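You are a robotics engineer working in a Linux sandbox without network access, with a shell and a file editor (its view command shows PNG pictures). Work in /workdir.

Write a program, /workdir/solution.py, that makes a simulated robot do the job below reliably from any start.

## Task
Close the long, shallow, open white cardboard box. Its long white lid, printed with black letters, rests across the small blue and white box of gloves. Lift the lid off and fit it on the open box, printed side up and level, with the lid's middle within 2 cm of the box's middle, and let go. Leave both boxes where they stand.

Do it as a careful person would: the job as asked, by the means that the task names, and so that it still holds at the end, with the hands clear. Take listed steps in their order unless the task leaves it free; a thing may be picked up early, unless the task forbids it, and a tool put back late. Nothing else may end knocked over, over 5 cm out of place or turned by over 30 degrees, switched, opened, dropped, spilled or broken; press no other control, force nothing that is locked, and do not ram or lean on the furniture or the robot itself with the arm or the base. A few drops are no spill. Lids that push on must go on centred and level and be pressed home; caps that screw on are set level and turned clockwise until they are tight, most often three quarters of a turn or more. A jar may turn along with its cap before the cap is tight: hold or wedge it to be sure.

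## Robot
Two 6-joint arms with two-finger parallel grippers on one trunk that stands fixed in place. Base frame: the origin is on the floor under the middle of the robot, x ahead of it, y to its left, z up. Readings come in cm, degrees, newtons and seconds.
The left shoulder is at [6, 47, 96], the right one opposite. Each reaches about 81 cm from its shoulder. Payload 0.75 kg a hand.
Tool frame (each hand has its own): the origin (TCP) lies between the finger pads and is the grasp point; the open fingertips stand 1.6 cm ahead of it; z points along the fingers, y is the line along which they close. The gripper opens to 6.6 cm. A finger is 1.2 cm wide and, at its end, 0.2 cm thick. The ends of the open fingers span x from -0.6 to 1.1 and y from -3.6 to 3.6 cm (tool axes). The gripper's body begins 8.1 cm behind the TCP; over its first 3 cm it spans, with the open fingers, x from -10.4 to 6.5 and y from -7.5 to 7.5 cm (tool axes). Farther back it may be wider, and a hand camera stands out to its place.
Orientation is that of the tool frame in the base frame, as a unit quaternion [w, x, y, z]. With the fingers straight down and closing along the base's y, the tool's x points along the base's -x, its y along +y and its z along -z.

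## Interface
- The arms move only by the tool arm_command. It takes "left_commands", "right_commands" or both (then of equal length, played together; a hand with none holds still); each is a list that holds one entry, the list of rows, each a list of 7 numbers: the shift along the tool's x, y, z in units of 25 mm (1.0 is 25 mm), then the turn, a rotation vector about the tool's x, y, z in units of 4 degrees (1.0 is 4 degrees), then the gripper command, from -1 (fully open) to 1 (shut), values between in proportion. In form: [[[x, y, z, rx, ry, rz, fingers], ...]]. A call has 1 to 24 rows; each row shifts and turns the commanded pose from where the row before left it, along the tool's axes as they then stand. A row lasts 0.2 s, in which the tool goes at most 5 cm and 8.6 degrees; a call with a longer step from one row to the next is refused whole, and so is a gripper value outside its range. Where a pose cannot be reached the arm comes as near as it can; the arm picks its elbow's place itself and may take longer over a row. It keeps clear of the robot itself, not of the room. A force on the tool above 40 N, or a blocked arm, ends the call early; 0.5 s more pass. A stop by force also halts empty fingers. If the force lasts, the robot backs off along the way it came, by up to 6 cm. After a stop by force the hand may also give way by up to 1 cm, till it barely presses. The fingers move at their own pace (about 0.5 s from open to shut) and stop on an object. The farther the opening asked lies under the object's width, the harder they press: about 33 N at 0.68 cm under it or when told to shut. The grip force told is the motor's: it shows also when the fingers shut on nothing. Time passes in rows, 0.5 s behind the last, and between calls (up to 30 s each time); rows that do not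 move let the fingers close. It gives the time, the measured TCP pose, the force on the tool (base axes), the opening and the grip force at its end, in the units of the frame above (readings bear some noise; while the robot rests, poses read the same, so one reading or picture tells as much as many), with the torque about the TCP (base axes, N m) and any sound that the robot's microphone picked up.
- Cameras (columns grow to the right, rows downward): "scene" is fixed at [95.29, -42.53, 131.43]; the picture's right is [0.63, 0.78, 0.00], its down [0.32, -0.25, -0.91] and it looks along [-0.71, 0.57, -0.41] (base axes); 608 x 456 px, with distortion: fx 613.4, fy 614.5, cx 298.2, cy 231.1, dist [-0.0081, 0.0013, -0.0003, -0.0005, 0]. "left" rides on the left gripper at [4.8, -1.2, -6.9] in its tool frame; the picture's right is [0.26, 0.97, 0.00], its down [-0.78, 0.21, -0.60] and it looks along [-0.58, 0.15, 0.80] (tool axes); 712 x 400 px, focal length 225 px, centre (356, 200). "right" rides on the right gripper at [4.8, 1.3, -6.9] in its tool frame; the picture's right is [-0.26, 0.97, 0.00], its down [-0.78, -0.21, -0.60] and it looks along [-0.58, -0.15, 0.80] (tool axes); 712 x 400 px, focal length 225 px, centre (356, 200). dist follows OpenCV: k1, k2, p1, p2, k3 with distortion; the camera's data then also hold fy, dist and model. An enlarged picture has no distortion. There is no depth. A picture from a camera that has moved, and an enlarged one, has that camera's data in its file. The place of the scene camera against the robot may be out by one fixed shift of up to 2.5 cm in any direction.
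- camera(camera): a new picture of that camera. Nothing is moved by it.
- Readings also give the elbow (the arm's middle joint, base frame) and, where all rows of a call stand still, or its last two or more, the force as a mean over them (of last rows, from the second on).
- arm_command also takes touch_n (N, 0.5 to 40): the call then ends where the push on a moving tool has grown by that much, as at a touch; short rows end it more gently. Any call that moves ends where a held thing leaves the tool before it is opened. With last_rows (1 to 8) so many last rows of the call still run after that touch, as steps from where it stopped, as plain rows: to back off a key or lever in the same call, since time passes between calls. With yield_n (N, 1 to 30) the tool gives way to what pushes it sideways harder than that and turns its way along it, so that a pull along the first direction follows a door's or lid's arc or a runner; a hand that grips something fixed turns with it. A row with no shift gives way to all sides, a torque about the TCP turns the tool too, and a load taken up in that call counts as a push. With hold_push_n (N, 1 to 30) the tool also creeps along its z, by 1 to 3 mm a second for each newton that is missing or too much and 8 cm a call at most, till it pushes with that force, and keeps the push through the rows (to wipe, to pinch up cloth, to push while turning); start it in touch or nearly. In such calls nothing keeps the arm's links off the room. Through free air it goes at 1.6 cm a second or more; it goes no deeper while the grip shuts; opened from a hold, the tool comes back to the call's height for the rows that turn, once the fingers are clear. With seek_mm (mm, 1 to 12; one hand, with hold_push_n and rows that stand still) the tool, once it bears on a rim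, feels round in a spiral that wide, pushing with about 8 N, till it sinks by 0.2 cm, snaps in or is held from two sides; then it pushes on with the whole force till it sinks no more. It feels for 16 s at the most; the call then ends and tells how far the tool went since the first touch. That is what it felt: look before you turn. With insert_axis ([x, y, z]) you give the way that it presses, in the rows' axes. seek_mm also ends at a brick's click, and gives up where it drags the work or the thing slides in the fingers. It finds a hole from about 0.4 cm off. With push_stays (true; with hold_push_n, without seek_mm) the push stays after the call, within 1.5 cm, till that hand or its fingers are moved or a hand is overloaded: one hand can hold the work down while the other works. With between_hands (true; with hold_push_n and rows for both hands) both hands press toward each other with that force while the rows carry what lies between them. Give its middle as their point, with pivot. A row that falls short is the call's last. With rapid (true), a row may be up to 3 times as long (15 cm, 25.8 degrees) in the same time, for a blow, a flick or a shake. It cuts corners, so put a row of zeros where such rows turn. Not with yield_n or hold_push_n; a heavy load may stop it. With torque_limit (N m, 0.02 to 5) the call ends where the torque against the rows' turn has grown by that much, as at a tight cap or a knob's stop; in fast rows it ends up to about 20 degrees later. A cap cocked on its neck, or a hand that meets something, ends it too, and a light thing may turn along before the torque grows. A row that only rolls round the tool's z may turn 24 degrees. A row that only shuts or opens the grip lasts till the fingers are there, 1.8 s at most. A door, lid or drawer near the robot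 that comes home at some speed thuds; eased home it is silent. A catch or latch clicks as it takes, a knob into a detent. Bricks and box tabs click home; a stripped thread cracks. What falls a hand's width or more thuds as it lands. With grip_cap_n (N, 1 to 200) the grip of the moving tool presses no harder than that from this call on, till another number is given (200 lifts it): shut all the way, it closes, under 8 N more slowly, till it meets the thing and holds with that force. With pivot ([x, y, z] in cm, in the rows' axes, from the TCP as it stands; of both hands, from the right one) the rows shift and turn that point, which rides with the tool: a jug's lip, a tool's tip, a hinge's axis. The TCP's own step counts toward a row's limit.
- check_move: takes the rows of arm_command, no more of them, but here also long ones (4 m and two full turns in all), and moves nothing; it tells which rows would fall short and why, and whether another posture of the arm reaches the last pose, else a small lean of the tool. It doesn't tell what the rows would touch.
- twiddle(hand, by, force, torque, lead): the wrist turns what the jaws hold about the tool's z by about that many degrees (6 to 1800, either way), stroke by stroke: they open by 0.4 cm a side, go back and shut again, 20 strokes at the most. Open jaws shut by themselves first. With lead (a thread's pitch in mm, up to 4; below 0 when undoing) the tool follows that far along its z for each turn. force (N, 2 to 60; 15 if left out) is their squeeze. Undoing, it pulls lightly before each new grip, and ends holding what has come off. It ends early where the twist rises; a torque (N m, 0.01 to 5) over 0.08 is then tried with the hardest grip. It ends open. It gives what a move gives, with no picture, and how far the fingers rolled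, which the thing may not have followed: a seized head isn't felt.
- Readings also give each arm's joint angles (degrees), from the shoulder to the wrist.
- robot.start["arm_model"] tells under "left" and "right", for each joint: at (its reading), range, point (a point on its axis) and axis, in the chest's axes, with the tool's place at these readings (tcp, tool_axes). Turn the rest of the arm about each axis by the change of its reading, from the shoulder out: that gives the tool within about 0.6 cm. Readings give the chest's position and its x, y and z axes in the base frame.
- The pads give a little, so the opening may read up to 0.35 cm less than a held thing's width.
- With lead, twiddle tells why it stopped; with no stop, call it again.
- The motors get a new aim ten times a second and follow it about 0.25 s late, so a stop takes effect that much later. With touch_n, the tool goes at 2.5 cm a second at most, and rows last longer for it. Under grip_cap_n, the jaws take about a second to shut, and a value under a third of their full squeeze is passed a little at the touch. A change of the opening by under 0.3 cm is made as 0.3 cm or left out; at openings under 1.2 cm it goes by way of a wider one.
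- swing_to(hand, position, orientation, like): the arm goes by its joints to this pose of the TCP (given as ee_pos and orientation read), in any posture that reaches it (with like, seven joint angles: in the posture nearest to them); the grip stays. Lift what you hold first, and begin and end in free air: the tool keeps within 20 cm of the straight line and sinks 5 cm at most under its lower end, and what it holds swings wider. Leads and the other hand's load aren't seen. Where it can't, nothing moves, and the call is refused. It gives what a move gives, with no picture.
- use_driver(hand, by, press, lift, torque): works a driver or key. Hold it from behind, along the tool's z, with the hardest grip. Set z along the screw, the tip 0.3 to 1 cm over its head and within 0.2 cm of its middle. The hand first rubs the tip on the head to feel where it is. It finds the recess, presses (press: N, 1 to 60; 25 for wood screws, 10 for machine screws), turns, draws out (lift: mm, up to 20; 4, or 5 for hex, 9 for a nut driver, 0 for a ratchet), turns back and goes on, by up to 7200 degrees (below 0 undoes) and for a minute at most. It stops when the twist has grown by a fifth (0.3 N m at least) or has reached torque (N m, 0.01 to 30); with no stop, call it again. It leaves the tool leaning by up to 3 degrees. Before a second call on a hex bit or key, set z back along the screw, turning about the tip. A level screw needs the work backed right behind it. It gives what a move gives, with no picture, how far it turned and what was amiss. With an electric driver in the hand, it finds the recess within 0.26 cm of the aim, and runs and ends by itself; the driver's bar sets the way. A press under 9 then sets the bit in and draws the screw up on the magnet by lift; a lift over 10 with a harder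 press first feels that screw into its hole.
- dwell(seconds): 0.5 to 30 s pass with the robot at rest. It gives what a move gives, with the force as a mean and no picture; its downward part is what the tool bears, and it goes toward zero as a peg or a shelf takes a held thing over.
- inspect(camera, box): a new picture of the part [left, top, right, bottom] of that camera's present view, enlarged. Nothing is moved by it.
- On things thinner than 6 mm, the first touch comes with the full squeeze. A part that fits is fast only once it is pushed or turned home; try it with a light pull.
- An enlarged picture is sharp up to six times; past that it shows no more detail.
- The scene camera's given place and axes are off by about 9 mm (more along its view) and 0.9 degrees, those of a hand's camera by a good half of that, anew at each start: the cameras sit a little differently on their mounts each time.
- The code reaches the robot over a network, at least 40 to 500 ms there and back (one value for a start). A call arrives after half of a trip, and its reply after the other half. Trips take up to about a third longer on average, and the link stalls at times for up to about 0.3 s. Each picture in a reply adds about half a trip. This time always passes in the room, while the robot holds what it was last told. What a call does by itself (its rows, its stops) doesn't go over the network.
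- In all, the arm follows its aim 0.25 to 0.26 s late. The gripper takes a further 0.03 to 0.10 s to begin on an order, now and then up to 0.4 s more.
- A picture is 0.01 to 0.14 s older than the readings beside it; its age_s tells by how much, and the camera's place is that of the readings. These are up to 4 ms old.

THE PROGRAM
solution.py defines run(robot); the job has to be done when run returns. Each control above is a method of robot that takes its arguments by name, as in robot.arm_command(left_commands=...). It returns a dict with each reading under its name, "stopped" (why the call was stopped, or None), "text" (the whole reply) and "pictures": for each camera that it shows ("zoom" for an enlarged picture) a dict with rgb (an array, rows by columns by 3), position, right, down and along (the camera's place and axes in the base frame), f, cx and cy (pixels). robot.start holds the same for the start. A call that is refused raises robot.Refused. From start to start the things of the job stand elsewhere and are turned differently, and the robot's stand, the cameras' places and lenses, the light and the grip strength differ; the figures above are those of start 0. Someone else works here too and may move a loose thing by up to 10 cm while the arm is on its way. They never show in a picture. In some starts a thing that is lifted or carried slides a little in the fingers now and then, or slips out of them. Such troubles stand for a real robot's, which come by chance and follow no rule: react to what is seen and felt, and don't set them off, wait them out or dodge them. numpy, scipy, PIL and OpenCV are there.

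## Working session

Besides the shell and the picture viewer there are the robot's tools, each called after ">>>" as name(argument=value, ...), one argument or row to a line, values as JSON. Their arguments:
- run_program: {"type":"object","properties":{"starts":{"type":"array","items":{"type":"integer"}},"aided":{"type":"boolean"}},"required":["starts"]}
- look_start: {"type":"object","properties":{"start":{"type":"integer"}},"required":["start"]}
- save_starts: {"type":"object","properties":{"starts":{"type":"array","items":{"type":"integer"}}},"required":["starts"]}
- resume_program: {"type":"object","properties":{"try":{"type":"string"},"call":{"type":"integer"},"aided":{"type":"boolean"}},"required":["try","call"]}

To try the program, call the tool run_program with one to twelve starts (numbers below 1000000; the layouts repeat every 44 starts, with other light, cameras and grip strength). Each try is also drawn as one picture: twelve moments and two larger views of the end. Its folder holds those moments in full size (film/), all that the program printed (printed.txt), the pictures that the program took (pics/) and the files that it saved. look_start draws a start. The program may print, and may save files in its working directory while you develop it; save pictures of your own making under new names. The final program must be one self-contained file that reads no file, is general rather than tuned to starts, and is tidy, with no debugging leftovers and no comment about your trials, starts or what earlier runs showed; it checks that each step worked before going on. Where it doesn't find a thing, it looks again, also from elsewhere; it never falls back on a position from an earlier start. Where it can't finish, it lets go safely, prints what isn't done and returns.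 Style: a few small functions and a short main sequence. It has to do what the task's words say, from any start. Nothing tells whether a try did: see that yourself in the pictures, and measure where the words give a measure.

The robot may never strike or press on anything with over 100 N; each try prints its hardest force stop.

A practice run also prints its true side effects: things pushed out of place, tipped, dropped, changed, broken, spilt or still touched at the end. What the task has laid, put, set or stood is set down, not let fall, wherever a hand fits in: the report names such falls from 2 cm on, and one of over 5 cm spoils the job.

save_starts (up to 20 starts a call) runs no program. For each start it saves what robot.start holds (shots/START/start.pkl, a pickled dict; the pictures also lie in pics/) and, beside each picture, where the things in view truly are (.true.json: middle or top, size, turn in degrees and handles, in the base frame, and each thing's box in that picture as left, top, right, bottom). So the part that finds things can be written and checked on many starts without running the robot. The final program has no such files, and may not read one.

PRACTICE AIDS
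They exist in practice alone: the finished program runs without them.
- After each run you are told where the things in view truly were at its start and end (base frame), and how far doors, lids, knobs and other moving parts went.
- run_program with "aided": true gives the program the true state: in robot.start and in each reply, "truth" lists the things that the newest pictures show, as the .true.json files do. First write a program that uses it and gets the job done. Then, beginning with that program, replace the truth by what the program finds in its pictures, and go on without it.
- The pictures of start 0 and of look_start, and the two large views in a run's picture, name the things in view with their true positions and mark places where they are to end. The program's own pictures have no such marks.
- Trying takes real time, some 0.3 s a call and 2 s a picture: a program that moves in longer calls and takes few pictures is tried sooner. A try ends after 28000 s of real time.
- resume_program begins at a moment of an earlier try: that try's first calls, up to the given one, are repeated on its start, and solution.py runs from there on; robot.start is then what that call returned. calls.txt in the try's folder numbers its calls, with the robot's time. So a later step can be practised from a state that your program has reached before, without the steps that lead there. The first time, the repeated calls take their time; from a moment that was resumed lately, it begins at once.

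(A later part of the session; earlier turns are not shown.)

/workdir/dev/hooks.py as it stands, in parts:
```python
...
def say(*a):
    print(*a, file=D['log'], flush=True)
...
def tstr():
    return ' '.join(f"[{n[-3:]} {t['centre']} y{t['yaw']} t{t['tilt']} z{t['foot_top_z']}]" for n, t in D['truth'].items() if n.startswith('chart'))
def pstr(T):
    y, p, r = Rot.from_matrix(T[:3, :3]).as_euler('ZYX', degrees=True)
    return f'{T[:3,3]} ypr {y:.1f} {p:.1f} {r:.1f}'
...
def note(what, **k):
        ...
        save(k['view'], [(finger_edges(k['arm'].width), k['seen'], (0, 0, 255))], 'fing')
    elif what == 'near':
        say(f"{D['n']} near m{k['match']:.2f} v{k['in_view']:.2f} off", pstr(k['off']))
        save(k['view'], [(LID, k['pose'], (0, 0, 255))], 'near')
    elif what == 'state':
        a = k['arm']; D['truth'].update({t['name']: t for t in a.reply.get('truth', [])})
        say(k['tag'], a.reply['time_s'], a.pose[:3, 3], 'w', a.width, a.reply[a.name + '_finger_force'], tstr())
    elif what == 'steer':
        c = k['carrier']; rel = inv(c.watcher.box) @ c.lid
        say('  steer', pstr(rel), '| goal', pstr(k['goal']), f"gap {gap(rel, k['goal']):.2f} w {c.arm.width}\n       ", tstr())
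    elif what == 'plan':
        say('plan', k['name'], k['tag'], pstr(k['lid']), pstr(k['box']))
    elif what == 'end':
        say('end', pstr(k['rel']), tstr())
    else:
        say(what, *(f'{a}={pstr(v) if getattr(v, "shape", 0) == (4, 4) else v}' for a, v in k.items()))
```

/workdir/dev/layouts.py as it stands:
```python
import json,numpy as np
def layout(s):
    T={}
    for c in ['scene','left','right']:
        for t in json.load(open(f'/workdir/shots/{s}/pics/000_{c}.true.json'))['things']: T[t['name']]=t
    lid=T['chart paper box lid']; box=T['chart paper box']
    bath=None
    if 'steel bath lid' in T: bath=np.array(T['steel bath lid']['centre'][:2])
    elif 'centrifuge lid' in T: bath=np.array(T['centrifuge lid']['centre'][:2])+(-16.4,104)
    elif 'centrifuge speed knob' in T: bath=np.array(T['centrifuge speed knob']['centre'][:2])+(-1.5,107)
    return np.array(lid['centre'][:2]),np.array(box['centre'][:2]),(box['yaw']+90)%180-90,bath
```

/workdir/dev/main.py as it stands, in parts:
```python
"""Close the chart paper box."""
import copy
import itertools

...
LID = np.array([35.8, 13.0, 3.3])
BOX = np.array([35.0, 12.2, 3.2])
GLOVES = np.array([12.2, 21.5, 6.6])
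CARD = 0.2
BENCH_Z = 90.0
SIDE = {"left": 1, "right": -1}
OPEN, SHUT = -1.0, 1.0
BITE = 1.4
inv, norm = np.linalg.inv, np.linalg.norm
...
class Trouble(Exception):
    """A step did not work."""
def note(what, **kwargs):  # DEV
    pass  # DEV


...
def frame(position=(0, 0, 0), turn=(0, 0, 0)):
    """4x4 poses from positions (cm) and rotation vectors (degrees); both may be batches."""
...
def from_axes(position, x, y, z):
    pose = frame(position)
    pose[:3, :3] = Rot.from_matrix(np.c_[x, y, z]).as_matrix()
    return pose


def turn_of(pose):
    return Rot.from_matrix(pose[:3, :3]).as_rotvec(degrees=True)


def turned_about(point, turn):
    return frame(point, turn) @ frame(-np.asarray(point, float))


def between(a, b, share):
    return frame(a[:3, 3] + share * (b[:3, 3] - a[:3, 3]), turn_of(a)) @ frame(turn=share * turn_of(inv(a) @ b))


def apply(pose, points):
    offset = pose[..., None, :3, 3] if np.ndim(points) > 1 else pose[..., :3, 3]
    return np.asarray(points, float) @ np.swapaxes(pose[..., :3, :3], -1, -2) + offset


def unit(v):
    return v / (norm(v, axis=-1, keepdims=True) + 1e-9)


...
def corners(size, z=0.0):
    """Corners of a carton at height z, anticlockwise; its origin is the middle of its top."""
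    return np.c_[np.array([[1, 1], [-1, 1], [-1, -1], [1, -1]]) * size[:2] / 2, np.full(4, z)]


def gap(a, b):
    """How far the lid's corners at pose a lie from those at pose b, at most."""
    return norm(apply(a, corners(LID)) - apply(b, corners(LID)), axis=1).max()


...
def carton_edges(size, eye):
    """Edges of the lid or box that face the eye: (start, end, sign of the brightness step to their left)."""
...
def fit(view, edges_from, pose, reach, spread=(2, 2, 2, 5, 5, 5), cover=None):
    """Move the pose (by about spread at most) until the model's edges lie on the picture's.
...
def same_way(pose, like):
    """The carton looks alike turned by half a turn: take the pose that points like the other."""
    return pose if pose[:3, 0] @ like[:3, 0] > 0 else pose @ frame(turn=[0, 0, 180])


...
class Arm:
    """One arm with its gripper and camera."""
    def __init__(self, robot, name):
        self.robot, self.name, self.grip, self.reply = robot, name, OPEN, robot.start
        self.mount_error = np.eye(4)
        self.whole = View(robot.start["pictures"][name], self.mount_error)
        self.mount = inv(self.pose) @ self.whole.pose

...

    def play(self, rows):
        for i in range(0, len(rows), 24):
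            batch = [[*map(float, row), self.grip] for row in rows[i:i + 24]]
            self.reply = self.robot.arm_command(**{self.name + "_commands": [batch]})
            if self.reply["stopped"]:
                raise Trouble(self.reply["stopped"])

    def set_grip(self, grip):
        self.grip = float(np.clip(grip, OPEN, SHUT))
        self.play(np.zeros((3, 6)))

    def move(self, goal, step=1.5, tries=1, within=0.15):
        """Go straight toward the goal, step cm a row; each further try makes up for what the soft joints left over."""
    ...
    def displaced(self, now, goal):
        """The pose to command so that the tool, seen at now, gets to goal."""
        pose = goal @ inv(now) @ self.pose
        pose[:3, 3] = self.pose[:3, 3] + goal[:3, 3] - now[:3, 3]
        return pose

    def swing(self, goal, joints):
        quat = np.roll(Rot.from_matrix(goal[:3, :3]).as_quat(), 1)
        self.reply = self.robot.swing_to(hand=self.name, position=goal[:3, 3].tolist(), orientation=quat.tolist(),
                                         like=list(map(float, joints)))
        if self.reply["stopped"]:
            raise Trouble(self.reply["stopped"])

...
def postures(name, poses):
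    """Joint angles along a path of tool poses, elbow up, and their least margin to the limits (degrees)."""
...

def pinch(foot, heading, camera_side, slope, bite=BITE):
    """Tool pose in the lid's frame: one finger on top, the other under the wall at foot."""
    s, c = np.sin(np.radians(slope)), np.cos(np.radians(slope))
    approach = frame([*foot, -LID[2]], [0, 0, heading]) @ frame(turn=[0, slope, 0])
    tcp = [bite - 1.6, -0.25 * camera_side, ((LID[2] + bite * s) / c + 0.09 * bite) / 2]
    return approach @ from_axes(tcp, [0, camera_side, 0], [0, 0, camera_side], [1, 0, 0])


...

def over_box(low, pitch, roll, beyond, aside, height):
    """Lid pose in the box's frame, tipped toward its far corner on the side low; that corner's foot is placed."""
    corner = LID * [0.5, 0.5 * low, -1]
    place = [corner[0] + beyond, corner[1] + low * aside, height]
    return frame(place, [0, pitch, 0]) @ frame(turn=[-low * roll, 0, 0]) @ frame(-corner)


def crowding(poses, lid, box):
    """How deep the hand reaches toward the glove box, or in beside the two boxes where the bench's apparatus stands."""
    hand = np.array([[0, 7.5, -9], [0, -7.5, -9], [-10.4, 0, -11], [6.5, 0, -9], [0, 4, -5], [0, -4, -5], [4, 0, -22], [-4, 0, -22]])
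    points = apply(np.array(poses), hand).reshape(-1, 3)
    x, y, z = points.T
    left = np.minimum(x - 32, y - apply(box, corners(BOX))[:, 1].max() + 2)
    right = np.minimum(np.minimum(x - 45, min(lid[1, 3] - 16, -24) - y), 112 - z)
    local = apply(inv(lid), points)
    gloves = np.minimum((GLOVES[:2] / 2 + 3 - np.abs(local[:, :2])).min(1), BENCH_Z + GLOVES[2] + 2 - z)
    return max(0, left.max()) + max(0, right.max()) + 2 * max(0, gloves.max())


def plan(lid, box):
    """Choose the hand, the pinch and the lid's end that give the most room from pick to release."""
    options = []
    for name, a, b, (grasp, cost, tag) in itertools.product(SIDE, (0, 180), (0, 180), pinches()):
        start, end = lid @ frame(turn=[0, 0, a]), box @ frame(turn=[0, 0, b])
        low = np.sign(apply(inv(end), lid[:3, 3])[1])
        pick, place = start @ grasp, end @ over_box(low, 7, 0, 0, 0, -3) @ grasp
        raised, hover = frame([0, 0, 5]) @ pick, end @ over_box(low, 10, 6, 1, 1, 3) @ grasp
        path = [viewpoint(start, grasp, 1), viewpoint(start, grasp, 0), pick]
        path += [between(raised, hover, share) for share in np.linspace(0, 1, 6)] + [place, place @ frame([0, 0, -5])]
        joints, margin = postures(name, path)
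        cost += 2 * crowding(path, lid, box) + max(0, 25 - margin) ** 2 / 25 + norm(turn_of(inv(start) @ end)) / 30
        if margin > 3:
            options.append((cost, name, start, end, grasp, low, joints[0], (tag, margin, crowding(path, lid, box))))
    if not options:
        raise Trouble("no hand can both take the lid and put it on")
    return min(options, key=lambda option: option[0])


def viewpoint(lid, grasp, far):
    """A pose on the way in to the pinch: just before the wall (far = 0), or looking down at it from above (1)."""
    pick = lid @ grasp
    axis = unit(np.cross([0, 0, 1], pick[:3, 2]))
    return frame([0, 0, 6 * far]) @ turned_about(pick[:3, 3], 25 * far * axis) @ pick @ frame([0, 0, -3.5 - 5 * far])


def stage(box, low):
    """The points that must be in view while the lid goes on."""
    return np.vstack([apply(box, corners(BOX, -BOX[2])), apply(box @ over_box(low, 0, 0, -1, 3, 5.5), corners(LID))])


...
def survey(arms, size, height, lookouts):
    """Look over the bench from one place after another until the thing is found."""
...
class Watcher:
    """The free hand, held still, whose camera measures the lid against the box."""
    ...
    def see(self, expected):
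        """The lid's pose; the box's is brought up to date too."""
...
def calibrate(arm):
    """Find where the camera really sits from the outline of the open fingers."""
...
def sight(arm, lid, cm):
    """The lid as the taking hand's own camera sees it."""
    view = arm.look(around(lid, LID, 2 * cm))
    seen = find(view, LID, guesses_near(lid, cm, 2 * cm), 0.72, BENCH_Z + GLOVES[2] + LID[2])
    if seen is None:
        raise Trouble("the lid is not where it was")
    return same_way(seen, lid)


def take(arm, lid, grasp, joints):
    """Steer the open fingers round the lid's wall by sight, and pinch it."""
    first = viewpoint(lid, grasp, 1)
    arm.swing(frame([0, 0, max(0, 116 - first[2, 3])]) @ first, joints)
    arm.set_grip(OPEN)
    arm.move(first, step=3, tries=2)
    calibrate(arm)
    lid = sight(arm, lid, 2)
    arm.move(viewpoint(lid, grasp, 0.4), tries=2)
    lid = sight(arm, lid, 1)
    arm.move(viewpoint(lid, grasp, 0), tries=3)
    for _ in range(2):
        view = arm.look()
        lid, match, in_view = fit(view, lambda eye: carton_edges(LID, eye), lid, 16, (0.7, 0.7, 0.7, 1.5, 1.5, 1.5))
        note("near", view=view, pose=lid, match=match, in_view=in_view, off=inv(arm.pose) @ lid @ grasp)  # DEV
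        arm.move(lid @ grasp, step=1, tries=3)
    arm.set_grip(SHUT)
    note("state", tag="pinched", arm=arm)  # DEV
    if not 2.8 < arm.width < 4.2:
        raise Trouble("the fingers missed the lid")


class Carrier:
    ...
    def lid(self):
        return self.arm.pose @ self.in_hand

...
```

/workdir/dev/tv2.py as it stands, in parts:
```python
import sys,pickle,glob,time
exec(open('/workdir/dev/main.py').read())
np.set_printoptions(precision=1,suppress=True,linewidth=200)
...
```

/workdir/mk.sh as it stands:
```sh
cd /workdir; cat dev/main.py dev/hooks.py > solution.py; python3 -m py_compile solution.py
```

```bash
cd /workdir; cat runs/009_start0/log.txt | tail -3; tail -2 runs/009_start0/calls.txt | cut -c1-400; sed -n '/pinched/,$p' runs/009_start1/log.txt | grep -v 'find lid' | sed 's/\[box.*y13.0 t0 z\[90.0, 93.2\]\]/&/'
```

```text
6 find box m0.90 [44.84 19.23 92.66] ypr 10.4 0.0 -0.4
7 find box m0.91 [44.82 19.22 92.66] ypr 10.5 0.1 -0.4
8 find box m0.90 [44.81 19.23 92.68] ypr 10.4 0.0 -0.4
14 13.6 s inspect
15 14.3 s inspect
pinched 36.5 [ 32.25 -10.81  97.31] w 3.56 23.8 [lid [49.0, -12.0, 98.6] y0.0 t3 z[95.9, 101.3]] [box [45.3, 19.5, 91.6] y13.0 t0 z[90.0, 93.2]]
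lifted 39.0 [ 32.32 -10.82 101.68] w 3.17 23.7 [lid [49.1, -12.9, 99.8] y-3.0 t8 z[95.8, 103.9]] [box [45.3, 19.5, 91.6] y13.0 t0 z[90.0, 93.2]]
14 see box m0.70 v0.10 [0.   0.05 0.  ] ypr -0.5 0.0 0.0
  steer [-1.83 -6.78  8.27] ypr -10.0 4.8 1.7 | goal [-1.  -3.5  8.8] ypr 0.0 0.0 0.0 gap 7.03 w 3.17
        [lid [44.9, 12.6, 99.7] y3.0 t5 z[96.5, 103.0]] [box [45.3, 19.5, 91.6] y13.0 t0 z[90.0, 93.2]]
15 see box m0.00 v0.00 [ 0.  0. -0.] ypr -0.0 0.0 0.0
  steer [-0.98 -3.69  8.62] ypr -0.2 0.5 -1.4 | goal [-1.  -3.5  8.8] ypr 0.0 0.0 0.0 gap 0.55 w 3.17
        [lid [45.1, 15.8, 100.1] y13.0 t2 z[98.1, 102.0]] [box [45.3, 19.5, 91.6] y13.0 t0 z[90.0, 93.2]]
16 see box m0.91 v0.18 [-0.04  0.36 -0.  ] ypr 0.3 0.0 -0.0
  steer [ 0.24 -0.72  8.28] ypr -0.0 0.2 0.1 | goal [ 0.  -0.7  8.3] ypr 0.0 0.0 0.0 gap 0.26 w 3.17
        [lid [45.6, 19.0, 99.7] y13.0 t0 z[98.0, 101.5]] [box [45.3, 19.5, 91.6] y13.0 t0 z[90.0, 93.2]]
17 see box m0.71 v0.45 [0.02 0.   0.  ] ypr 0.1 0.0 -0.0
  steer [ 1.99 -0.84  8.2 ] ypr 0.1 7.3 6.9 | goal [ 1.73 -0.98  7.91] ypr 0.0 8.0 6.0 gap 0.69 w 3.17
        [lid [47.1, 19.4, 99.7] y13.0 t10 z[95.0, 104.3]] [box [45.3, 19.5, 91.6] y13.0 t0 z[90.0, 93.2]]
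18 see box m0.73 v0.40 [ 0. -0.  0.] ypr 0.1 0.0 0.0
  steer [ 1.76 -0.92  7.96] ypr 0.2 8.4 5.8 | goal [ 1.73 -0.98  7.91] ypr 0.0 8.0 6.0 gap 0.21 w 3.17
        [lid [46.9, 19.2, 99.4] y13.0 t10 z[94.6, 104.3]] [box [45.3, 19.5, 91.6] y13.0 t0 z[90.0, 93.2]]
19 see box m0.78 v0.15 [ 0.04 -0.01  0.  ] ypr 0.0 -0.0 0.0
  steer [ 1.81 -1.29  5.52] ypr -0.5 9.2 5.6 | goal [ 1.84 -0.98  5.51] ypr 0.0 9.0 6.0 gap 0.48 w 3.17
        [lid [47.0, 18.9, 97.0] y13.0 t11 z[91.9, 102.0]] [box [45.3, 19.5, 91.6] y13.0 t0 z[90.0, 93.2]]
20 see box m0.74 v0.32 [0.02 0.   0.  ] ypr 0.1 -0.0 0.0
  steer [ 1.89 -0.49  5.19] ypr -0.6 9.1 6.9 | goal [ 1.84 -0.18  5.51] ypr 0.0 9.0 6.0 gap 0.67 w 3.15
        [lid [46.9, 19.7, 96.7] y13.0 t11 z[91.5, 101.8]] [box [45.3, 19.5, 91.6] y13.0 t0 z[90.0, 93.2]]
21 see box m0.74 v0.37 [-0.01  0.01  0.  ] ypr 0.1 0.0 0.0
  steer [ 1.88 -0.27  5.45] ypr -1.2 9.5 5.6 | goal [ 1.84 -0.18  5.51] ypr 0.0 9.0 6.0 gap 0.53 w 3.15
        [lid [46.9, 19.9, 96.9] y12.0 t11 z[91.8, 102.1]] [box [45.3, 19.5, 91.6] y13.0 t0 z[90.0, 93.2]]
22 see box m0.78 v0.26 [-0.03 -0.01  0.  ] ypr 0.0 0.0 -0.0
  steer [ 1.68 -0.29  4.99] ypr -0.4 6.0 1.0 | goal [1.74 0.   3.86] ypr 0.0 9.0 0.0 gap 2.24 w 3.22
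        [lid [46.8, 19.7, 96.4] y13.0 t6 z[92.9, 100.0]] [box [45.3, 19.5, 91.6] y13.0 t0 z[90.0, 93.2]]
23 see box m0.78 v0.26 [-0.02 -0.02  0.  ] ypr 0.0 0.0 -0.0
  steer [ 1.59 -0.23  4.71] ypr -0.8 5.0 1.2 | goal [1.74 0.   3.86] ypr 0.0 9.0 0.0 gap 2.27 w 3.35
        [lid [46.7, 19.8, 96.1] y12.0 t5 z[92.9, 99.4]] [box [45.3, 19.5, 91.6] y13.0 t0 z[90.0, 93.2]]
24 see box m0.70 v0.29 [-0.13 -0.43 -0.  ] ypr -0.2 -0.0 0.0
  steer [ 0.44 -0.35  4.99] ypr -1.8 5.3 -0.6 | goal [0.34 0.   3.86] ypr 0.0 9.0 0.0 gap 2.50 w 3.48
        [lid [45.6, 19.3, 96.4] y11.0 t5 z[93.1, 99.8]] [box [44.2, 18.8, 91.6] y13.0 t0 z[90.0, 93.2]]
25 see box m0.63 v0.17 [ 0.02 -0.17 -0.  ] ypr 0.1 -0.0 0.0
  steer [ 0.23 -0.45  4.92] ypr -1.7 5.1 -0.5 | goal [0.34 0.   3.86] ypr 0.0 9.0 0.0 gap 2.53 w 3.64
        [lid [45.5, 19.1, 96.4] y12.0 t5 z[93.1, 99.8]] [box [44.1, 18.7, 91.6] y13.0 t0 z[90.0, 93.2]]
26 see box m0.77 v0.09 [ 0.69 -0.17 -0.  ] ypr 0.1 -0.0 -0.0
  steer [-0.09 -0.49  3.77] ypr -1.6 1.1 -0.3 | goal [0.04 0.   2.44] ypr 0.0 6.0 0.0 gap 3.07 w 3.87
        [lid [45.3, 19.0, 95.2] y12.0 t1 z[93.2, 97.3]] [box [44.1, 18.7, 91.6] y13.0 t0 z[90.0, 93.2]]
27 see box m0.86 v0.16 [ 0.04 -0.46 -0.  ] ypr -0.4 0.0 -0.0
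  steer [-0.07 -0.44  3.68] ypr -1.7 0.7 -0.3 | goal [0.04 0.   2.44] ypr 0.0 6.0 0.0 gap 3.08 w 4.16
        [lid [45.3, 19.1, 95.1] y12.0 t1 z[93.2, 97.1]] [box [44.0, 18.7, 91.6] y13.0 t0 z[90.0, 93.2]]
28 see box m0.87 v0.16 [-0.38 -0.45 -0.  ] ypr -0.4 0.0 -0.0
  steer [-0.   -0.44  3.8 ] ypr -1.8 1.1 -0.5 | goal [0.04 0.   2.44] ypr 0.0 6.0 0.0 gap 3.09 w 4.42
        [lid [45.4, 19.1, 95.3] y12.0 t1 z[93.2, 97.3]] [box [44.0, 18.7, 91.6] y13.0 t0 z[90.0, 93.3]]
opened 80.4 [28.23 16.77 95.51] w 5.02 0.1 [lid [45.4, 19.1, 95.0] y11.0 t2 z[93.0, 97.1]] [box [44.0, 18.7, 91.6] y13.0 t0 z[90.0, 93.3]]
withdrawn 82.7 [25.05 16.18 97.24] w 5.12 0.0 [lid [44.3, 19.0, 94.9] y11.0 t0 z[93.2, 96.5]] [box [43.0, 18.6, 91.6] y13.0 t0 z[90.0, 93.2]]
29 see box m0.83 v0.15 [-0.18 -0.36 -0.  ] ypr -0.2 0.0 -0.0
end [-1.06 -0.33  3.46] ypr -1.9 0.0 0.4 [lid [44.3, 19.0, 94.9] y11.0 t0 z[93.2, 96.5]] [box [43.0, 18.6, 91.6] y13.0 t0 z[90.0, 93.2]]
```

```bash
cd /workdir; python3 - <<'E'
s=open('dev/main.py').read()
a=s.index("def pinch("); b=s.index("def over_box")
s=s[:a]+'''def pinch(across, skew, camera_side, slope):
    """Tool pose in the lid's frame: one finger on top, the other under the wall at the -x end."""
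    s, c = np.sin(np.radians(slope)), np.cos(np.radians(slope))
    approach = frame([-LID[0] / 2, across, -LID[2]], [0, 0, skew]) @ frame(turn=[0, slope, 0])
    tcp = [BITE - 1.6, -0.25 * camera_side, ((LID[2] + BITE * s) / c + 0.09 * BITE) / 2]
    return approach @ from_axes(tcp, [0, camera_side, 0], [0, 0, camera_side], [1, 0, 0])


'''+s[b:]
a=s.index("def plan("); b=s.index("def viewpoint")
s=s[:a]+'''def plan(lid, box):
    """Choose the hand, the pinch and the lid's end that give the most room from pick to release."""
    options = []
    holds = itertools.product((0, 3, -3), range(-60, 61, 15), (1, -1))
    for name, a, b, hold in itertools.product(SIDE, (0, 180), (0, 180), holds):
        start, end = lid @ frame(turn=[0, 0, a]), box @ frame(turn=[0, 0, b])
        low, grasp, flat = np.sign(apply(inv(end), lid[:3, 3])[1]), pinch(*hold, 8), pinch(*hold, 0)
        raised, hover = frame([0, 0, 5]) @ start @ flat, end @ over_box(low, 0, 0, -1, 3, 5) @ flat
        path = [viewpoint(start, grasp, 1), viewpoint(start, grasp, 0), start @ grasp]
        path += [between(raised, hover, share) for share in np.linspace(0, 1, 5)]
        place = end @ over_box(low, 6, 0, 0, 0, -3) @ pinch(*hold, 12)
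        path += [end @ over_box(low, 9, 7, 1, 1, 0) @ flat, place, place @ frame([0, 0, -4])]
        joints, margin = postures(name, path)
        across, skew, camera_side = hold
        cost = abs(across) / 2 + (skew / 25) ** 2 + 2 * max(0, -camera_side * np.sin(np.radians(skew)) * (across * camera_side + 3))
        cost += 2 * crowding(path, lid, box) + max(0, 25 - margin) ** 2 / 25 + norm(turn_of(inv(start) @ end)) / 30
        if margin > 3:
            options.append((cost, name, start, end, hold, low, joints[0], (hold, margin, crowding(path, lid, box), a, b)))
    if not options:
        raise Trouble("no hand can both take the lid and put it on")
    return min(options, key=lambda option: option[0])


'''+s[b:]
open('dev/main.py','w').write(s)
E
cat > dev/tplan.py <<'E'
import sys,time; sys.path.insert(0,'/workdir/dev')
from layouts import layout
exec(open('/workdir/dev/main.py').read())
np.set_printoptions(precision=0,suppress=True,linewidth=200)
for s in range(32):
    l,b,yaw,bath=layout(s); t=time.time()
    try:
        o=plan(frame([*l,99.9]),frame([*b,93.2],[0,0,yaw])); print(s,l,b,round(yaw),f'{o[0]:.1f}',o[1],o[4],o[7][3:],f'margin {o[7][1]:.0f} crowd {o[7][2]:.1f}',f'{time.time()-t:.1f}s')
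    except Trouble as e: print(s,l,b,round(yaw),e)
E
python3 dev/tplan.py
```

```text
0 [54. -5.] [45. 20.] 10 1.5 right (0, 15, 1) (0, 0) margin 20 crowd 0.0 0.6s
1 [ 49. -12.] [45. 20.] 13 0.8 right (0, 15, 1) (0, 0) margin 24 crowd 0.0 0.6s
2 [54. -9.] [65. 16.] -5 13.0 right (-3, 45, 1) (0, 0) margin 13 crowd 1.0 0.6s
3 [ 44. -13.] [52. 20.] 28 0.9 right (0, 0, -1) (0, 0) margin 28 crowd 0.0 0.6s
4 [44. -8.] [39. 19.] -22 18.4 left (0, 0, -1) (0, 0) margin 4 crowd 0.0 0.6s
5 [ 41. -18.] [40. 22.] -1 12.1 right (-3, 30, 1) (0, 0) margin 10 crowd 0.0 0.6s
6 [ 49. -14.] [44. 12.] 21 0.7 right (0, 0, -1) (0, 0) margin 37 crowd 0.0 0.6s
7 [59. -3.] [52. 27.] 6 0.6 left (0, -15, -1) (0, 0) margin 24 crowd 0.0 0.6s
8 [ 49. -10.] [44. 18.] 8 0.9 right (0, 15, 1) (0, 0) margin 22 crowd 0.0 0.6s
9 [ 51. -13.] [55. 22.] -31 22.3 left (-3, -30, -1) (0, 0) margin 20 crowd 8.7 0.6s
10 [ 49. -16.] [50. 15.] -26 16.1 left (0, -30, -1) (0, 0) margin 19 crowd 6.1 0.6s
11 [ 62. -13.] [50. 11.] 1 0.4 right (0, 15, 1) (0, 0) margin 26 crowd 0.0 0.6s
12 [51. -8.] [39. 24.] -6 4.3 left (-3, -15, -1) (0, 0) margin 18 crowd 0.0 0.6s
13 [49. -7.] [50. 18.] -21 8.7 left (-3, -15, 1) (0, 0) margin 13 crowd 0.0 0.6s
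14 [39. -8.] [41. 25.] -10 12.5 right (-3, 60, 1) (0, 0) margin 14 crowd 0.0 0.6s
15 [ 42. -18.] [54.  6.] -18 4.0 right (0, 30, 1) (0, 0) margin 18 crowd 0.0 0.6s
16 [49. -4.] [47. 22.] -12 3.3 left (0, 0, 1) (0, 0) margin 16 crowd 0.0 0.6s
17 [55. -8.] [64. 12.] 6 1.6 right (0, 15, 1) (0, 0) margin 20 crowd 0.0 0.6s
18 [ 49. -21.] [46. 16.] 80 10.5 right (3, 0, 1) (0, 0) margin 22 crowd 2.9 0.6s
19 [ 63. -18.] [57. 10.] -22 18.5 right (-3, 60, -1) (0, 0) margin 23 crowd 0.0 0.6s
20 [49. -1.] [56. 22.] -8 1.1 left (0, 0, 1) (0, 0) margin 33 crowd 0.4 0.6s
21 [ 49. -10.] [61. 16.] 11 1.8 right (0, 15, 1) (0, 0) margin 20 crowd 0.0 0.6s
22 [ 57. -13.] [47. 14.] -26 14.3 left (-3, -30, -1) (0, 0) margin 12 crowd 1.7 0.6s
23 [49. -8.] [54. 19.] -5 0.5 left (0, -15, -1) (0, 0) margin 29 crowd 0.0 0.6s
24 [54. -5.] [50. 24.] 13 0.9 left (0, -15, -1) (0, 0) margin 23 crowd 0.0 0.6s
25 [44.  0.] [36. 31.] -16 no hand can both take the lid and put it on
26 [39. -8.] [43. 20.] -15 10.3 left (-3, -15, 1) (0, 0) margin 11 crowd 0.0 0.6s
27 [54. -2.] [50. 18.] -2 0.1 left (0, 0, 1) (0, 0) margin 28 crowd 0.0 0.6s
28 [ 65. -18.] [63. 13.] -28 40.4 left (3, -45, -1) (0, 0) margin 17 crowd 16.1 0.6s
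29 [ 54. -10.] [59. 16.] 2 2.7 right (0, 30, 1) (0, 0) margin 20 crowd 0.0 0.6s
30 [ 34. -13.] [40. 24.] 5 4.5 right (0, 45, 1) (0, 0) margin 20 crowd 0.0 0.6s
31 [44.  6.] [54. 31.] 2 0.1 left (0, 0, 1) (0, 0) margin 25 crowd 0.0 0.6s
```

```bash
cd /workdir; cat > /tmp/t.py <<'E'
import sys,time; sys.path.insert(0,'/workdir/dev')
from layouts import layout
exec(open('/workdir/dev/main.py').read())
np.set_printoptions(precision=0,suppress=True,linewidth=200)
for s in (2,4,5,9,10,13,14,18,19,22,25,26,28):
    l,b,yaw,bath=layout(s); lid=frame([*l,99.9]); box=frame([*b,93.2],[0,0,yaw]); print(s,l,b,round(yaw),bath)
    for name in SIDE:
        for what in ('pick','place'):
            out=[]
            for skew in range(-75,76,15):
                best=[]
                for across,cs in itertools.product((0,3,-3),(1,-1)):
                    h=(across,skew,cs); g=pinch(*h,8); flat=pinch(*h,0)
                    if what=='pick': path=[viewpoint(lid,g,1),viewpoint(lid,g,0),lid@g,frame([0,0,5])@lid@flat]
                    else:
                        p=box@over_box(-1,6,0,0,0,-3)@pinch(*h,12); path=[box@over_box(-1,0,0,-1,3,5)@flat,box@over_box(-1,9,7,1,1,0)@flat,p,p@frame([0,0,-4])]
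                    m=postures(name,path)[1]; c=crowding(path,lid,box); best.append((min(m,30)-3*c,m,c))
                v,m,c=max(best)
                if v>8: out.append(f'{skew}:{m:.0f}'+(f'/{c:.0f}' if c>0.5 else ''))
            if out: print('   ',name,what,' '.join(out))
E
python3 /tmp/t.py
```

```text
2 [54. -9.] [65. 16.] -5 [57. 71.]
    left pick -75:31 -45:35 -30:39 -15:33 0:12
    left place -45:33/7 -30:29/5 -15:35/3 0:46 15:40 30:35 45:28 60:15
    right pick -30:21 -15:36 0:48 15:54 30:44 45:25 60:29 75:47
    right place 30:8 45:17 75:18/1
4 [44. -8.] [39. 19.] -22 [46. 51.]
    left pick -75:18 -60:27 -45:44 -30:39 -15:36 0:15
    left place -75:20 0:16 15:23 30:26 45:20 60:13
    right pick -30:12 -15:24 0:35 15:35 30:39 45:40 60:13 75:31
    right place 60:12 75:21
5 [ 41. -18.] [40. 22.] -1 [46. 51.]
    left pick -60:32 -45:34 -30:26
    left place -30:16 -15:27 0:28 15:23 30:15
    right pick -30:14 -15:22 0:28 15:27 30:29 45:13 75:10
    right place 30:17 45:26 60:24 75:17
9 [ 51. -13.] [55. 22.] -31 [57. 56.]
    left pick -75:24 -60:16 -45:38 -30:34 -15:22
    left place -30:26/6 15:16 30:30 45:43 60:37 75:28
    right pick -45:9 -30:22 -15:33 0:44 15:47 30:45 45:28 60:26 75:41
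10 [ 49. -16.] [50. 15.] -26 [52. 56.]
    left pick -75:17 -60:22 -45:35 -30:29
    left place -60:35/7 -45:29/4 -30:18/2 -15:16 0:24 15:39 30:43 45:34 60:24 75:14
    right pick -45:11 -30:22 -15:32 0:43 15:44 30:34 45:23 60:22 75:33
    right place 60:16 75:23
13 [49. -7.] [50. 18.] -21 [52. 56.]
    left pick -75:27 -60:15 -45:39 -30:44 -15:36 0:19
    left place -60:34/5 -45:22/3 -30:12/1 -15:13 0:24 15:40 30:39 45:30 60:21 75:11
    right pick -30:15 -15:30 0:42 15:44 30:49 45:32 60:13 75:38
    right place 60:16 75:19
14 [39. -8.] [41. 25.] -10 [52. 61.]
    left pick -60:32 -45:38 -30:33 -15:30 0:12
    left place -75:11 0:24 15:28 30:23 45:16 60:9
    right pick -15:19 0:28 15:28 30:30 45:37 60:29 75:20
    right place 60:15 75:14
18 [ 49. -21.] [46. 16.] 80 [52. 56.]
    left pick -75:15 -60:22 -45:27 -30:13
    left place -75:21
    right pick -45:14 -30:24 -15:33 0:43 15:37 30:21 45:11 60:15 75:27
    right place -75:36 -60:43 -45:34 -30:24 -15:28/1 0:39/2 15:36/7
19 [ 63. -18.] [57. 10.] -22 None
    left pick -75:21 -45:21 -30:11
    left place -30:34/5 -15:33/4 0:42/2 15:32 30:44 45:33 60:24 75:12
    right pick -45:22 -30:37 -15:49 0:57 15:44 30:26 45:30 60:45 75:51
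    right place 45:19 60:26 75:17
22 [ 57. -13.] [47. 14.] -26 [52. 56.]
    left pick -75:32 -45:32 -30:32 -15:19
    left place -75:32/7 -60:34/4 -45:21/2 -30:11 -15:12 0:23 15:40 30:39 45:30 60:21 75:12
    right pick -45:13 -30:27 -15:40 0:52 15:54 30:37 45:8 60:37 75:48
    right place 60:19 75:26
25 [44.  0.] [36. 31.] -16 [46. 61.]
    left pick -75:27 -60:24 -45:42 -30:39 -15:36 0:35 15:20
    left place -75:14 30:14 45:15 60:11
    right pick -15:19 0:35 15:36 30:39 45:42 60:24 75:26
26 [39. -8.] [43. 20.] -15 [52. 61.]
    left pick -60:32 -45:38 -30:34 -15:30 0:12
    left place -75:24/1 -60:10 -15:11 0:28 15:34 30:27 45:19 60:11
    right pick -15:19 0:29 15:28 30:30 45:37 60:29 75:21
    right place 45:11 60:22 75:20
28 [ 65. -18.] [63. 13.] -28 [56. 51.]
    left pick -75:16 -60:11 -45:19
    left place -15:33/7 0:32/5 15:42/3 30:51 45:45 60:37 75:25
    right pick -45:23 -30:38 -15:49 0:55 15:42 30:24 45:30 60:45 75:41
    right place 75:11
```

```bash
cd /workdir; python3 - <<'E'
s=open('dev/main.py').read()
a=s.index("def over_box("); b=s.index("def crowding")
s=s[:a]+'''def over_box(low, pitch, roll, beyond, aside, height):
    """Lid pose in the box's frame, tipped toward its far corner on the side low.
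    That corner's foot is placed; the near end stays over the box's axis."""
    corner = LID * [0.5, 0.5 * low, -1]
    place = [corner[0] + beyond, corner[1] + low * aside, height]
    yaw = np.degrees(low * aside / LID[0])
    return frame(place, [0, 0, yaw]) @ frame(turn=[0, pitch, 0]) @ frame(turn=[-low * roll, 0, 0]) @ frame(-corner)


def beside_box(low):
    """Where the lid first hovers: high enough for the glove box, and short of what stands behind the box."""
    return frame([-1, 3 * low, 5.5 + LID[2]])


def swivelled(lid, degrees):
    """The lid turned about the glove box's far edge."""
    return lid @ turned_about([GLOVES[0] / 2, 0, 0], [0, 0, degrees])


'''+s[b:]
a=s.index("def plan("); b=s.index("def viewpoint")
s=s[:a]+'''Plan = collections.namedtuple("Plan", "cost hand hold joints lid box low swivel")


def best_hold(lid, box, swivel=0):
    """The hand and pinch with most room to put the lid on the box, or only to swivel it by so many degrees."""
    low, best = np.sign(apply(inv(box), lid[:3, 3])[1]), Plan(np.inf, *[None] * 7)
    for hold in itertools.product((0, 3, -3), range(-60, 61, 15), (1, -1)):
        across, skew, camera_side = hold
        grasp, flat = pinch(*hold, 8), pinch(*hold, 0)
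        path = [viewpoint(lid, grasp, 1), viewpoint(lid, grasp, 0), lid @ grasp]
        if swivel:
            path += [swivelled(lid, swivel * share) @ grasp for share in (0.3, 0.6, 1)]
        else:
            path += [between(frame([0, 0, 5]) @ lid @ flat, box @ beside_box(low) @ flat, i / 4) for i in range(5)]
            path += [box @ over_box(low, 6, 7, 1, 1, -1) @ flat, box @ over_box(low, 7, 0, 0, 0, -3) @ pinch(*hold, 12)]
        path.append(path[-1] @ frame([0, 0, -4]))
        cost = abs(across) / 2 + (skew / (45 if swivel else 22)) ** 2 + 2 * crowding(path, lid, box)
        cost += 2 * max(0, -camera_side * np.sin(np.radians(skew)) * (across * camera_side + 3))
        for hand in SIDE:
            joints, margin = postures(hand, path)
            total = cost + max(0, 25 - margin) ** 2 / 25 + norm(turn_of(inv(path[2]) @ path[-2])) / 60
            if margin > 3 and total < best.cost:
                best = Plan(total, hand, hold, joints[0], lid, box, low, swivel)
    return best


def plan(lid, box):
    """Choose the lid's end, the hand and the pinch. Where that is cramped, the lid is swivelled on the glove box first."""
    half_turn, options = frame(turn=[0, 0, 180]), []
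    for start, end in itertools.product((lid, lid @ half_turn), (box, box @ half_turn)):
        options.append(best_hold(start, end))
    if min(option.cost for option in options) > 6:
        start = same_way(lid, frame())
        for degrees in (-65, -50, -35, -20, 20, 35):
            first, then = best_hold(start, box, degrees), best_hold(swivelled(start, degrees), same_way(box, start))
            options.append(first._replace(cost=3 + abs(degrees) / 30 + first.cost / 2 + then.cost))
    best = min(options, key=lambda option: option.cost)
    if not best.hand:
        raise Trouble("no hand can both take the lid and put it on")
    return best


'''+s[b:]
s=s.replace("import copy\n","import collections\n")
s=s.replace("apply(box @ over_box(low, 0, 0, -1, 3, 5.5), corners(LID))","apply(box @ beside_box(low), corners(LID))")
open('dev/main.py','w').write(s)
E
cat > dev/tplan.py <<'E'
import sys,time; sys.path.insert(0,'/workdir/dev')
from layouts import layout
exec(open('/workdir/dev/main.py').read())
np.set_printoptions(precision=0,suppress=True,linewidth=200)
for s in range(32):
    l,b,yaw,bath=layout(s); t=time.time(); lid=frame([*l,99.9]); box=frame([*b,93.2],[0,0,yaw])
    o=plan(lid,box); txt=f'{o.cost:.1f} {o.hand} {o.hold} {o.swivel}'
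    if o.swivel: o=plan(swivelled(o.lid,o.swivel),box); txt+=f' -> {o.cost:.1f} {o.hand} {o.hold} {o.swivel}'
    if o.cost>3 or '->' in txt: print(s,l,b,round(yaw),txt,f'{time.time()-t:.1f}s')
E
python3 dev/tplan.py
```

```text
2 [54. -9.] [65. 16.] -5 5.8 left (0, -15, -1) -20 -> 1.9 left (0, 15, 1) 0 1.7s
4 [44. -8.] [39. 19.] -22 4.6 left (0, -15, -1) -20 -> 0.7 left (0, 15, 1) 0 1.6s
5 [ 41. -18.] [40. 22.] -1 4.6 right (0, 0, -1) -20 -> 0.4 left (0, 0, 1) 0 1.6s
9 [ 51. -13.] [55. 22.] -31 6.7 left (0, -30, -1) -35 -> 2.0 left (0, 30, 1) 0 1.5s
10 [ 49. -16.] [50. 15.] -26 5.5 right (0, 0, -1) -20 -> 1.7 left (0, 0, 1) 0 1.5s
12 [51. -8.] [39. 24.] -6 4.4 left (-3, -15, -1) 0 0.3s
13 [49. -7.] [50. 18.] -21 4.5 left (0, -15, -1) -20 -> 0.6 left (0, 15, 1) 0 1.5s
14 [39. -8.] [41. 25.] -10 4.8 left (0, -30, -1) -20 -> 0.7 left (0, 15, 1) 0 1.5s
15 [ 42. -18.] [54.  6.] -18 4.2 right (0, 30, 1) 0 0.3s
16 [49. -4.] [47. 22.] -12 3.0 left (0, 0, 1) 0 0.3s
18 [ 49. -21.] [46. 16.] 80 9.2 right (3, 0, 1) 0 1.2s
19 [ 63. -18.] [57. 10.] -22 8.3 right (0, 15, 1) -35 -> 3.3 left (-3, 15, 1) 0 1.5s
22 [ 57. -13.] [47. 14.] -26 5.2 right (0, 0, -1) -20 -> 1.4 left (0, 15, 1) 0 1.5s
25 [44.  0.] [36. 31.] -16 11.8 left (0, 0, 1) -20 -> 7.9 left (0, 30, 1) 0 2.3s
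26 [39. -8.] [43. 20.] -15 4.7 left (0, -30, -1) -20 -> 0.7 left (0, 15, 1) 0 1.5s
28 [ 65. -18.] [63. 13.] -28 13.0 right (0, 15, 1) -35 -> 7.5 left (-3, 15, 1) 0 2.4s
29 [ 54. -10.] [59. 16.] 2 3.6 right (-3, 30, 1) 0 0.3s
30 [ 34. -13.] [40. 24.] 5 5.9 right (0, 45, 1) 0 0.3s
```

```bash
cd /workdir; python3 - <<'E'
s=open('dev/main.py').read()
s=s.replace('''    def play(self, rows):
        for i in range(0, len(rows), 24):
            batch = [[*map(float, row), self.grip] for row in rows[i:i + 24]]
            self.reply = self.robot.arm_command(**{self.name + "_commands": [batch]})
''','''    def play(self, rows, **options):
        for i in range(0, len(rows), 24):
            batch = [[*map(float, row), self.grip] for row in rows[i:i + 24]]
            self.reply = self.robot.arm_command(**{self.name + "_commands": [batch]}, **options)
''')
s=s.replace('''    def set_grip(self, grip):
        self.grip = float(np.clip(grip, OPEN, SHUT))
        self.play(np.zeros((3, 6)))
''','''    def open_to(self, width, force=200):
        self.grip = float(np.clip(1 - 2 * width / OPENING, -1, 1))
        self.play(np.zeros((3 if force == 200 else 6, 6)), grip_cap_n=force)
''')
s=s.replace("OPEN, SHUT = -1.0, 1.0\n","OPENING = 6.6\n").replace("robot, name, OPEN, robot.start","robot, name, 1.0, robot.start")
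s=s.replace("BENCH_Z = 90.0\n","BENCH_Z = 90.0\nLID_Z, RIM_Z = BENCH_Z + GLOVES[2] + LID[2], BENCH_Z + BOX[2]\n").replace("0.72, BENCH_Z + GLOVES[2] + LID[2])","0.72, LID_Z)")
a=s.index("def take(")
s=s[:a]+'''def take(arm, lid, hold, joints):
    """Steer the open fingers round the lid's end by sight, and pinch it. Gives the lid's pose."""
    grasp = pinch(*hold, 8)
    first = viewpoint(lid, grasp, 1)
    arm.swing(frame([0, 0, max(0, 114 - first[2, 3])]) @ first, joints)
    arm.open_to(OPENING)
    arm.move(first, step=3, tries=2)
    calibrate(arm)
    lid = sight(arm, lid, 2)
    arm.move(viewpoint(lid, grasp, 0.4), tries=2)
    lid = sight(arm, lid, 1)
    arm.move(viewpoint(lid, grasp, 0), tries=3)
    for _ in range(2):
        view = arm.look()
        lid, match, in_view = fit(view, lambda eye: carton_edges(LID, eye), lid, 16, (0.7, 0.7, 0.7, 1.5, 1.5, 1.5))
        note("near", view=view, pose=lid, match=match, in_view=in_view, off=inv(arm.pose) @ lid @ grasp)  # DEV
        arm.move(lid @ grasp, step=1, tries=3)
    arm.open_to(0)
    note("state", tag="pinched", arm=arm)  # DEV
    if not 2.8 < arm.width < 4.2:
        raise Trouble("the fingers missed the lid")
    return lid


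def back_off(arm):
    arm.open_to(OPENING)
    arm.move(arm.pose @ frame([0, 0, -5]))
    arm.move(frame([0, 0, 116 - arm.pose[2, 3]]) @ arm.pose, step=3)


def park(arm):
    pose = from_axes([24, 33 * SIDE[arm.name], 120], [-1, 0, 0], [0, 1, 0], [0, 0, -1])
    arm.swing(pose, postures(arm.name, [pose])[0][0])
    arm.open_to(0)


def swivel(arm, lid, degrees):
    """Turn the pinched lid on the glove box and let go."""
    in_hand = inv(lid) @ arm.pose
    for share in (0.25, 0.5, 0.75, 1):
        arm.move(swivelled(lid, degrees * share) @ in_hand)
    note("state", tag="swivelled", arm=arm)  # DEV
    back_off(arm)


class Carrier:
    """The hand that holds the lid, steered by what the watcher sees."""

    def __init__(self, arm, hold, watcher):
        self.arm, self.grasp, self.watcher = arm, pinch(*hold, 0), watcher
        self.in_hand = inv(self.grasp)

    @property
    def lid(self):
        """The lid's pose in the box's frame."""
        return inv(self.watcher.box) @ self.arm.pose @ self.in_hand

    def look(self):
        self.in_hand = inv(self.arm.pose) @ self.watcher.see(self.arm.pose @ self.in_hand)

    def shift(self, now, goal, step=1.0):
        """Move the hand as the lid would go from one pose to another in the box's frame."""
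        box = self.watcher.box
        self.arm.move(self.arm.displaced(box @ now @ self.grasp, box @ goal @ self.grasp), step, tries=2)

    def steer(self, goal, within=0.5, tries=1, step=1.0):
        """Bring the lid to a pose in the box's frame."""
        for _ in range(tries):
            self.shift(self.lid, goal, step)
            self.look()
            note("steer", carrier=self, goal=goal)  # DEV
            if gap(self.lid, goal) < within:
                break


def hook(carrier, low):
    """Dip one far corner beside the box, sweep it against the wall and lower the whole far end over the box's."""
    carrier.steer(frame([0, 0, 4.5 + LID[2]]), 1.0, 3)
    carrier.steer(over_box(low, 4, 7, 1, 0.7, 1.2), 0.5, 3)
    carrier.steer(over_box(low, 6, 7, 1, 0.7, -1.1), 0.5, 2)
    carrier.steer(over_box(low, 6, 7, 1, -0.5, -1.1))
    carrier.steer(over_box(low, 8, 0, 1, -0.9, -2.2))
    return apply(carrier.lid, corners(LID, -LID[2]))[[0, 3], 2].max() < -0.9


def let_down(carrier, across):
    """Lower the near end to just above the rim, draw the far end snug and slip the fingers off."""
    arm, foot = carrier.arm, [-LID[0] / 2, across, -LID[2]]
    drop = apply(carrier.lid, foot)[2] - 1.2
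    tip = arm.pose[:3, 3] - [0, 0, arm.width / 2]
    arm.open_to(arm.width + 1.4)
    note("state", tag="loosened", arm=arm)  # DEV
    axis = unit(np.cross([0, 0, 1], arm.pose[:3, 2]))
    arm.move(frame([0, 0, 0.3 - drop]) @ turned_about(tip, 12 * axis) @ arm.pose, step=1, tries=2)
    arm.open_to(0, force=6)
    note("state", tag="regripped", arm=arm)  # DEV
    for _ in range(2):
        carrier.look()
        lid = carrier.lid
        note("steer", carrier=carrier, goal=lid)  # DEV
        far = apply(lid, [LID[0] / 2, 0, -LID[2]])
        carrier.shift(lid, frame([LID[0] / 2 - 0.8 - far[0], 0, 1.2 - apply(lid, foot)[2]]) @ lid, 0.5)
    carrier.look()
    note("steer", carrier=carrier, goal=lid)  # DEV
    arm.open_to(arm.width + 0.7)
    note("state", tag="opened", arm=arm)  # DEV
    arm.move(frame(-3 * carrier.watcher.box[:3, 0]) @ arm.pose, step=0.5)
    note("state", tag="withdrawn", arm=arm)  # DEV
    arm.move(frame([0, 0, 10]) @ arm.pose @ frame([0, 0, -3]))


LID_LOOKOUTS = (("right", (36, -30, 133), (48, -4)), ("right", (22, -12, 136), (52, -8)), ("left", (24, 20, 133), (50, 5)))
BOX_LOOKOUTS = (("right", (42, -14, 130), (48, 19)), ("right", (26, -10, 134), (48, 19)), ("left", (24, 34, 133), (50, 15)),
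                ("right", (36, -30, 133), (48, -5)))


def run(robot):
    note("start", robot=robot)  # DEV
    arms = {name: Arm(robot, name) for name in SIDE}
    try:
        for arm in arms.values():
            arm.move(frame([min(0, 27 - arm.pose[0, 3]), 0, 10]) @ arm.pose, step=4)
        park(arms["left"])
        box = survey(arms, BOX, RIM_Z, BOX_LOOKOUTS)
        for _ in range(3):
            way = plan(survey(arms, LID, LID_Z, LID_LOOKOUTS), box)
            note("plan", name=way.hand, tag=(way.hold, way.swivel), lid=way.lid, box=way.box)  # DEV
            holder, free = arms[way.hand], arms["left" if way.hand == "right" else "right"]
            lid = take(holder, way.lid, way.hold, way.joints)
            if not way.swivel:
                break
            swivel(holder, lid, way.swivel)
            park(holder)
        carrier = Carrier(holder, way.hold, Watcher(free, way.box, way.low))
        holder.move(frame([0, 0, 4]) @ lid @ frame(turn=[0, -1, 0]) @ carrier.grasp, tries=2)
        note("state", tag="lifted", arm=holder)  # DEV
        carrier.steer(beside_box(way.low), 2.0, 3, step=2)
        if hook(carrier, way.low):
            let_down(carrier, way.hold[0])
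        lid = carrier.watcher.see(carrier.watcher.box @ frame([0, 0, 1]))
        note("end", rel=inv(carrier.watcher.box) @ lid)  # DEV
    except (Trouble, robot.Refused) as trouble:
        print("Not done:", trouble)
'''
open('dev/main.py','w').write(s)
h=open('dev/hooks.py').read()
h=h.replace("rel = inv(c.watcher.box) @ c.lid","rel = c.lid")
h=h.replace('''say('  steer', pstr(rel), '| goal', pstr(k['goal']), f"gap {gap(rel, k['goal']):.2f} w {c.arm.width}\\n       ", tstr())''','''F = apply(rel, corners(LID, -LID[2])); say('  steer far', F[[0, 3]].mean(0) - [17.9, 0, 0], 'near', F[[1, 2]].mean(0) + [17.9, 0, 0], pstr(rel).split('ypr')[1], f"gap {gap(rel, k['goal']):.2f} w {c.arm.width}", tstr())''')
h=h.replace('''f"[{n[-3:]} {t['centre']} y{t['yaw']} t{t['tilt']} z{t['foot_top_z']}]"''','''(f"L{t['centre']} y{t['yaw']:.0f} t{t['tilt']} z{t['foot_top_z']}" if n[-3:] == 'lid' else f"B{t['centre'][:2]} y{t['yaw']:.0f}").replace(', ', ' ')''')
open('dev/hooks.py','w').write(h)
E
sh mk.sh
```

```text
(no output)
```

>>> run_program(
  starts=[0,1,13],
  aided=true,
)

```text
start 0: the program ran to its end; ended at 76 s after 78 calls; force stops 0; side effects: shelf cover was pushed out of place; shelf cover lid is still touched; picture: runs/010_start0/film.png
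truly, at the start (base frame, cm): chart paper box lid middle [54.0, -5.1, 98.2], turned 0.0 degrees; chart paper box middle [44.8, 19.5, 91.6], turned -170.0 degrees; box of nitrile gloves middle [54.0, -5.1, 93.3], turned -90.0 degrees; steel bath lid middle [56.5, 56.0, 120.7], turned -90.0 degrees
truly, at the end (base frame, cm): chart paper box lid middle [37.9, 19.2, 99.2], turned 14.0 degrees; chart paper box middle [35.7, 18.5, 91.6], turned -166.0 degrees; box of nitrile gloves middle [54.0, -5.1, 93.3], turned -90.0 degrees
truly, parts that move: centrifuge lid turns from 0 (shut) to 100 (open) degrees: -0 at the start, -0 to -0 on the way, -0 at the end; centrifuge speed knob turns from 0 (shut) to 270 (open) degrees: 0 at the start, 0 to 0 on the way, 0 at the end
Not done: the lid is not where it should be

start 1: the program ran to its end; ended at 61 s after 61 calls; force stops 0; side effects: shelf cover lid is still touched; picture: runs/010_start1/film.png
truly, at the start (base frame, cm): chart paper box lid middle [49.0, -12.0, 98.2], turned 0.0 degrees; chart paper box middle [45.3, 19.5, 91.6], turned 13.0 degrees; centrifuge power button middle [53.7, -61.4, 92.6], slid to -0.0 (shut 0.0, open 0.2); centrifuge lid middle [67.9, -53.0, 107.6], turned to -0.0 degrees (shut 0.0, open 100.0); box of nitrile gloves middle [49.0, -12.0, 93.3], turned -90.0 degrees; centrifuge middle [68.2, -53.0, 98.0], turned -90.0 degrees; steel bath lid middle [51.5, 51.0, 120.7], turned -90.0 degrees
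truly, at the end (base frame, cm): chart paper box lid middle [46.5, 19.7, 96.2], turned 13.0 degrees; chart paper box middle [45.2, 19.5, 91.6], turned 13.0 degrees; box of nitrile gloves middle [49.0, -12.0, 93.3], turned -90.0 degrees
truly, parts that move: centrifuge power button slides from 0 (shut) to 2 (open) mm: -0 at the start, -0 to -0 on the way, -0 at the end; centrifuge lid turns from 0 (shut) to 100 (open) degrees: -0 at the start, -0 to -0 on the way, -0 at the end

start 13: the program ran to its end; ended at 65 s after 48 calls; force stops 0; side effects: none; picture: runs/010_start13/film.png
truly, at the start (base frame, cm): chart paper box lid middle [49.0, -7.2, 98.2], turned 0.0 degrees; chart paper box middle [50.0, 17.5, 91.6], turned -21.0 degrees; box of nitrile gloves middle [49.0, -7.2, 93.3], turned -90.0 degrees; centrifuge lid middle [67.9, -48.0, 107.6], turned to -0.0 degrees (shut 0.0, open 100.0); centrifuge middle [68.2, -48.0, 98.0], turned -90.0 degrees
truly, at the end (base frame, cm): chart paper box lid middle [49.1, -5.5, 98.2], turned -21.0 degrees; chart paper box middle [50.0, 17.5, 91.6], turned -21.0 degrees; box of nitrile gloves middle [49.0, -7.2, 93.3], turned -90.0 degrees; centrifuge lid middle [67.9, -48.0, 107.6], turned to -0.0 degrees (shut 0.0, open 100.0); centrifuge middle [68.2, -48.0, 98.0], turned -90.0 degrees
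truly, parts that move: centrifuge lid turns from 0 (shut) to 100 (open) degrees: -0 at the start, -0 to -0 on the way, -0 at the end; centrifuge speed knob turns from 0 (shut) to 270 (open) degrees: 0 at the start, 0 to 0 on the way, 0 at the end
Not done: the lid is not where it was
```

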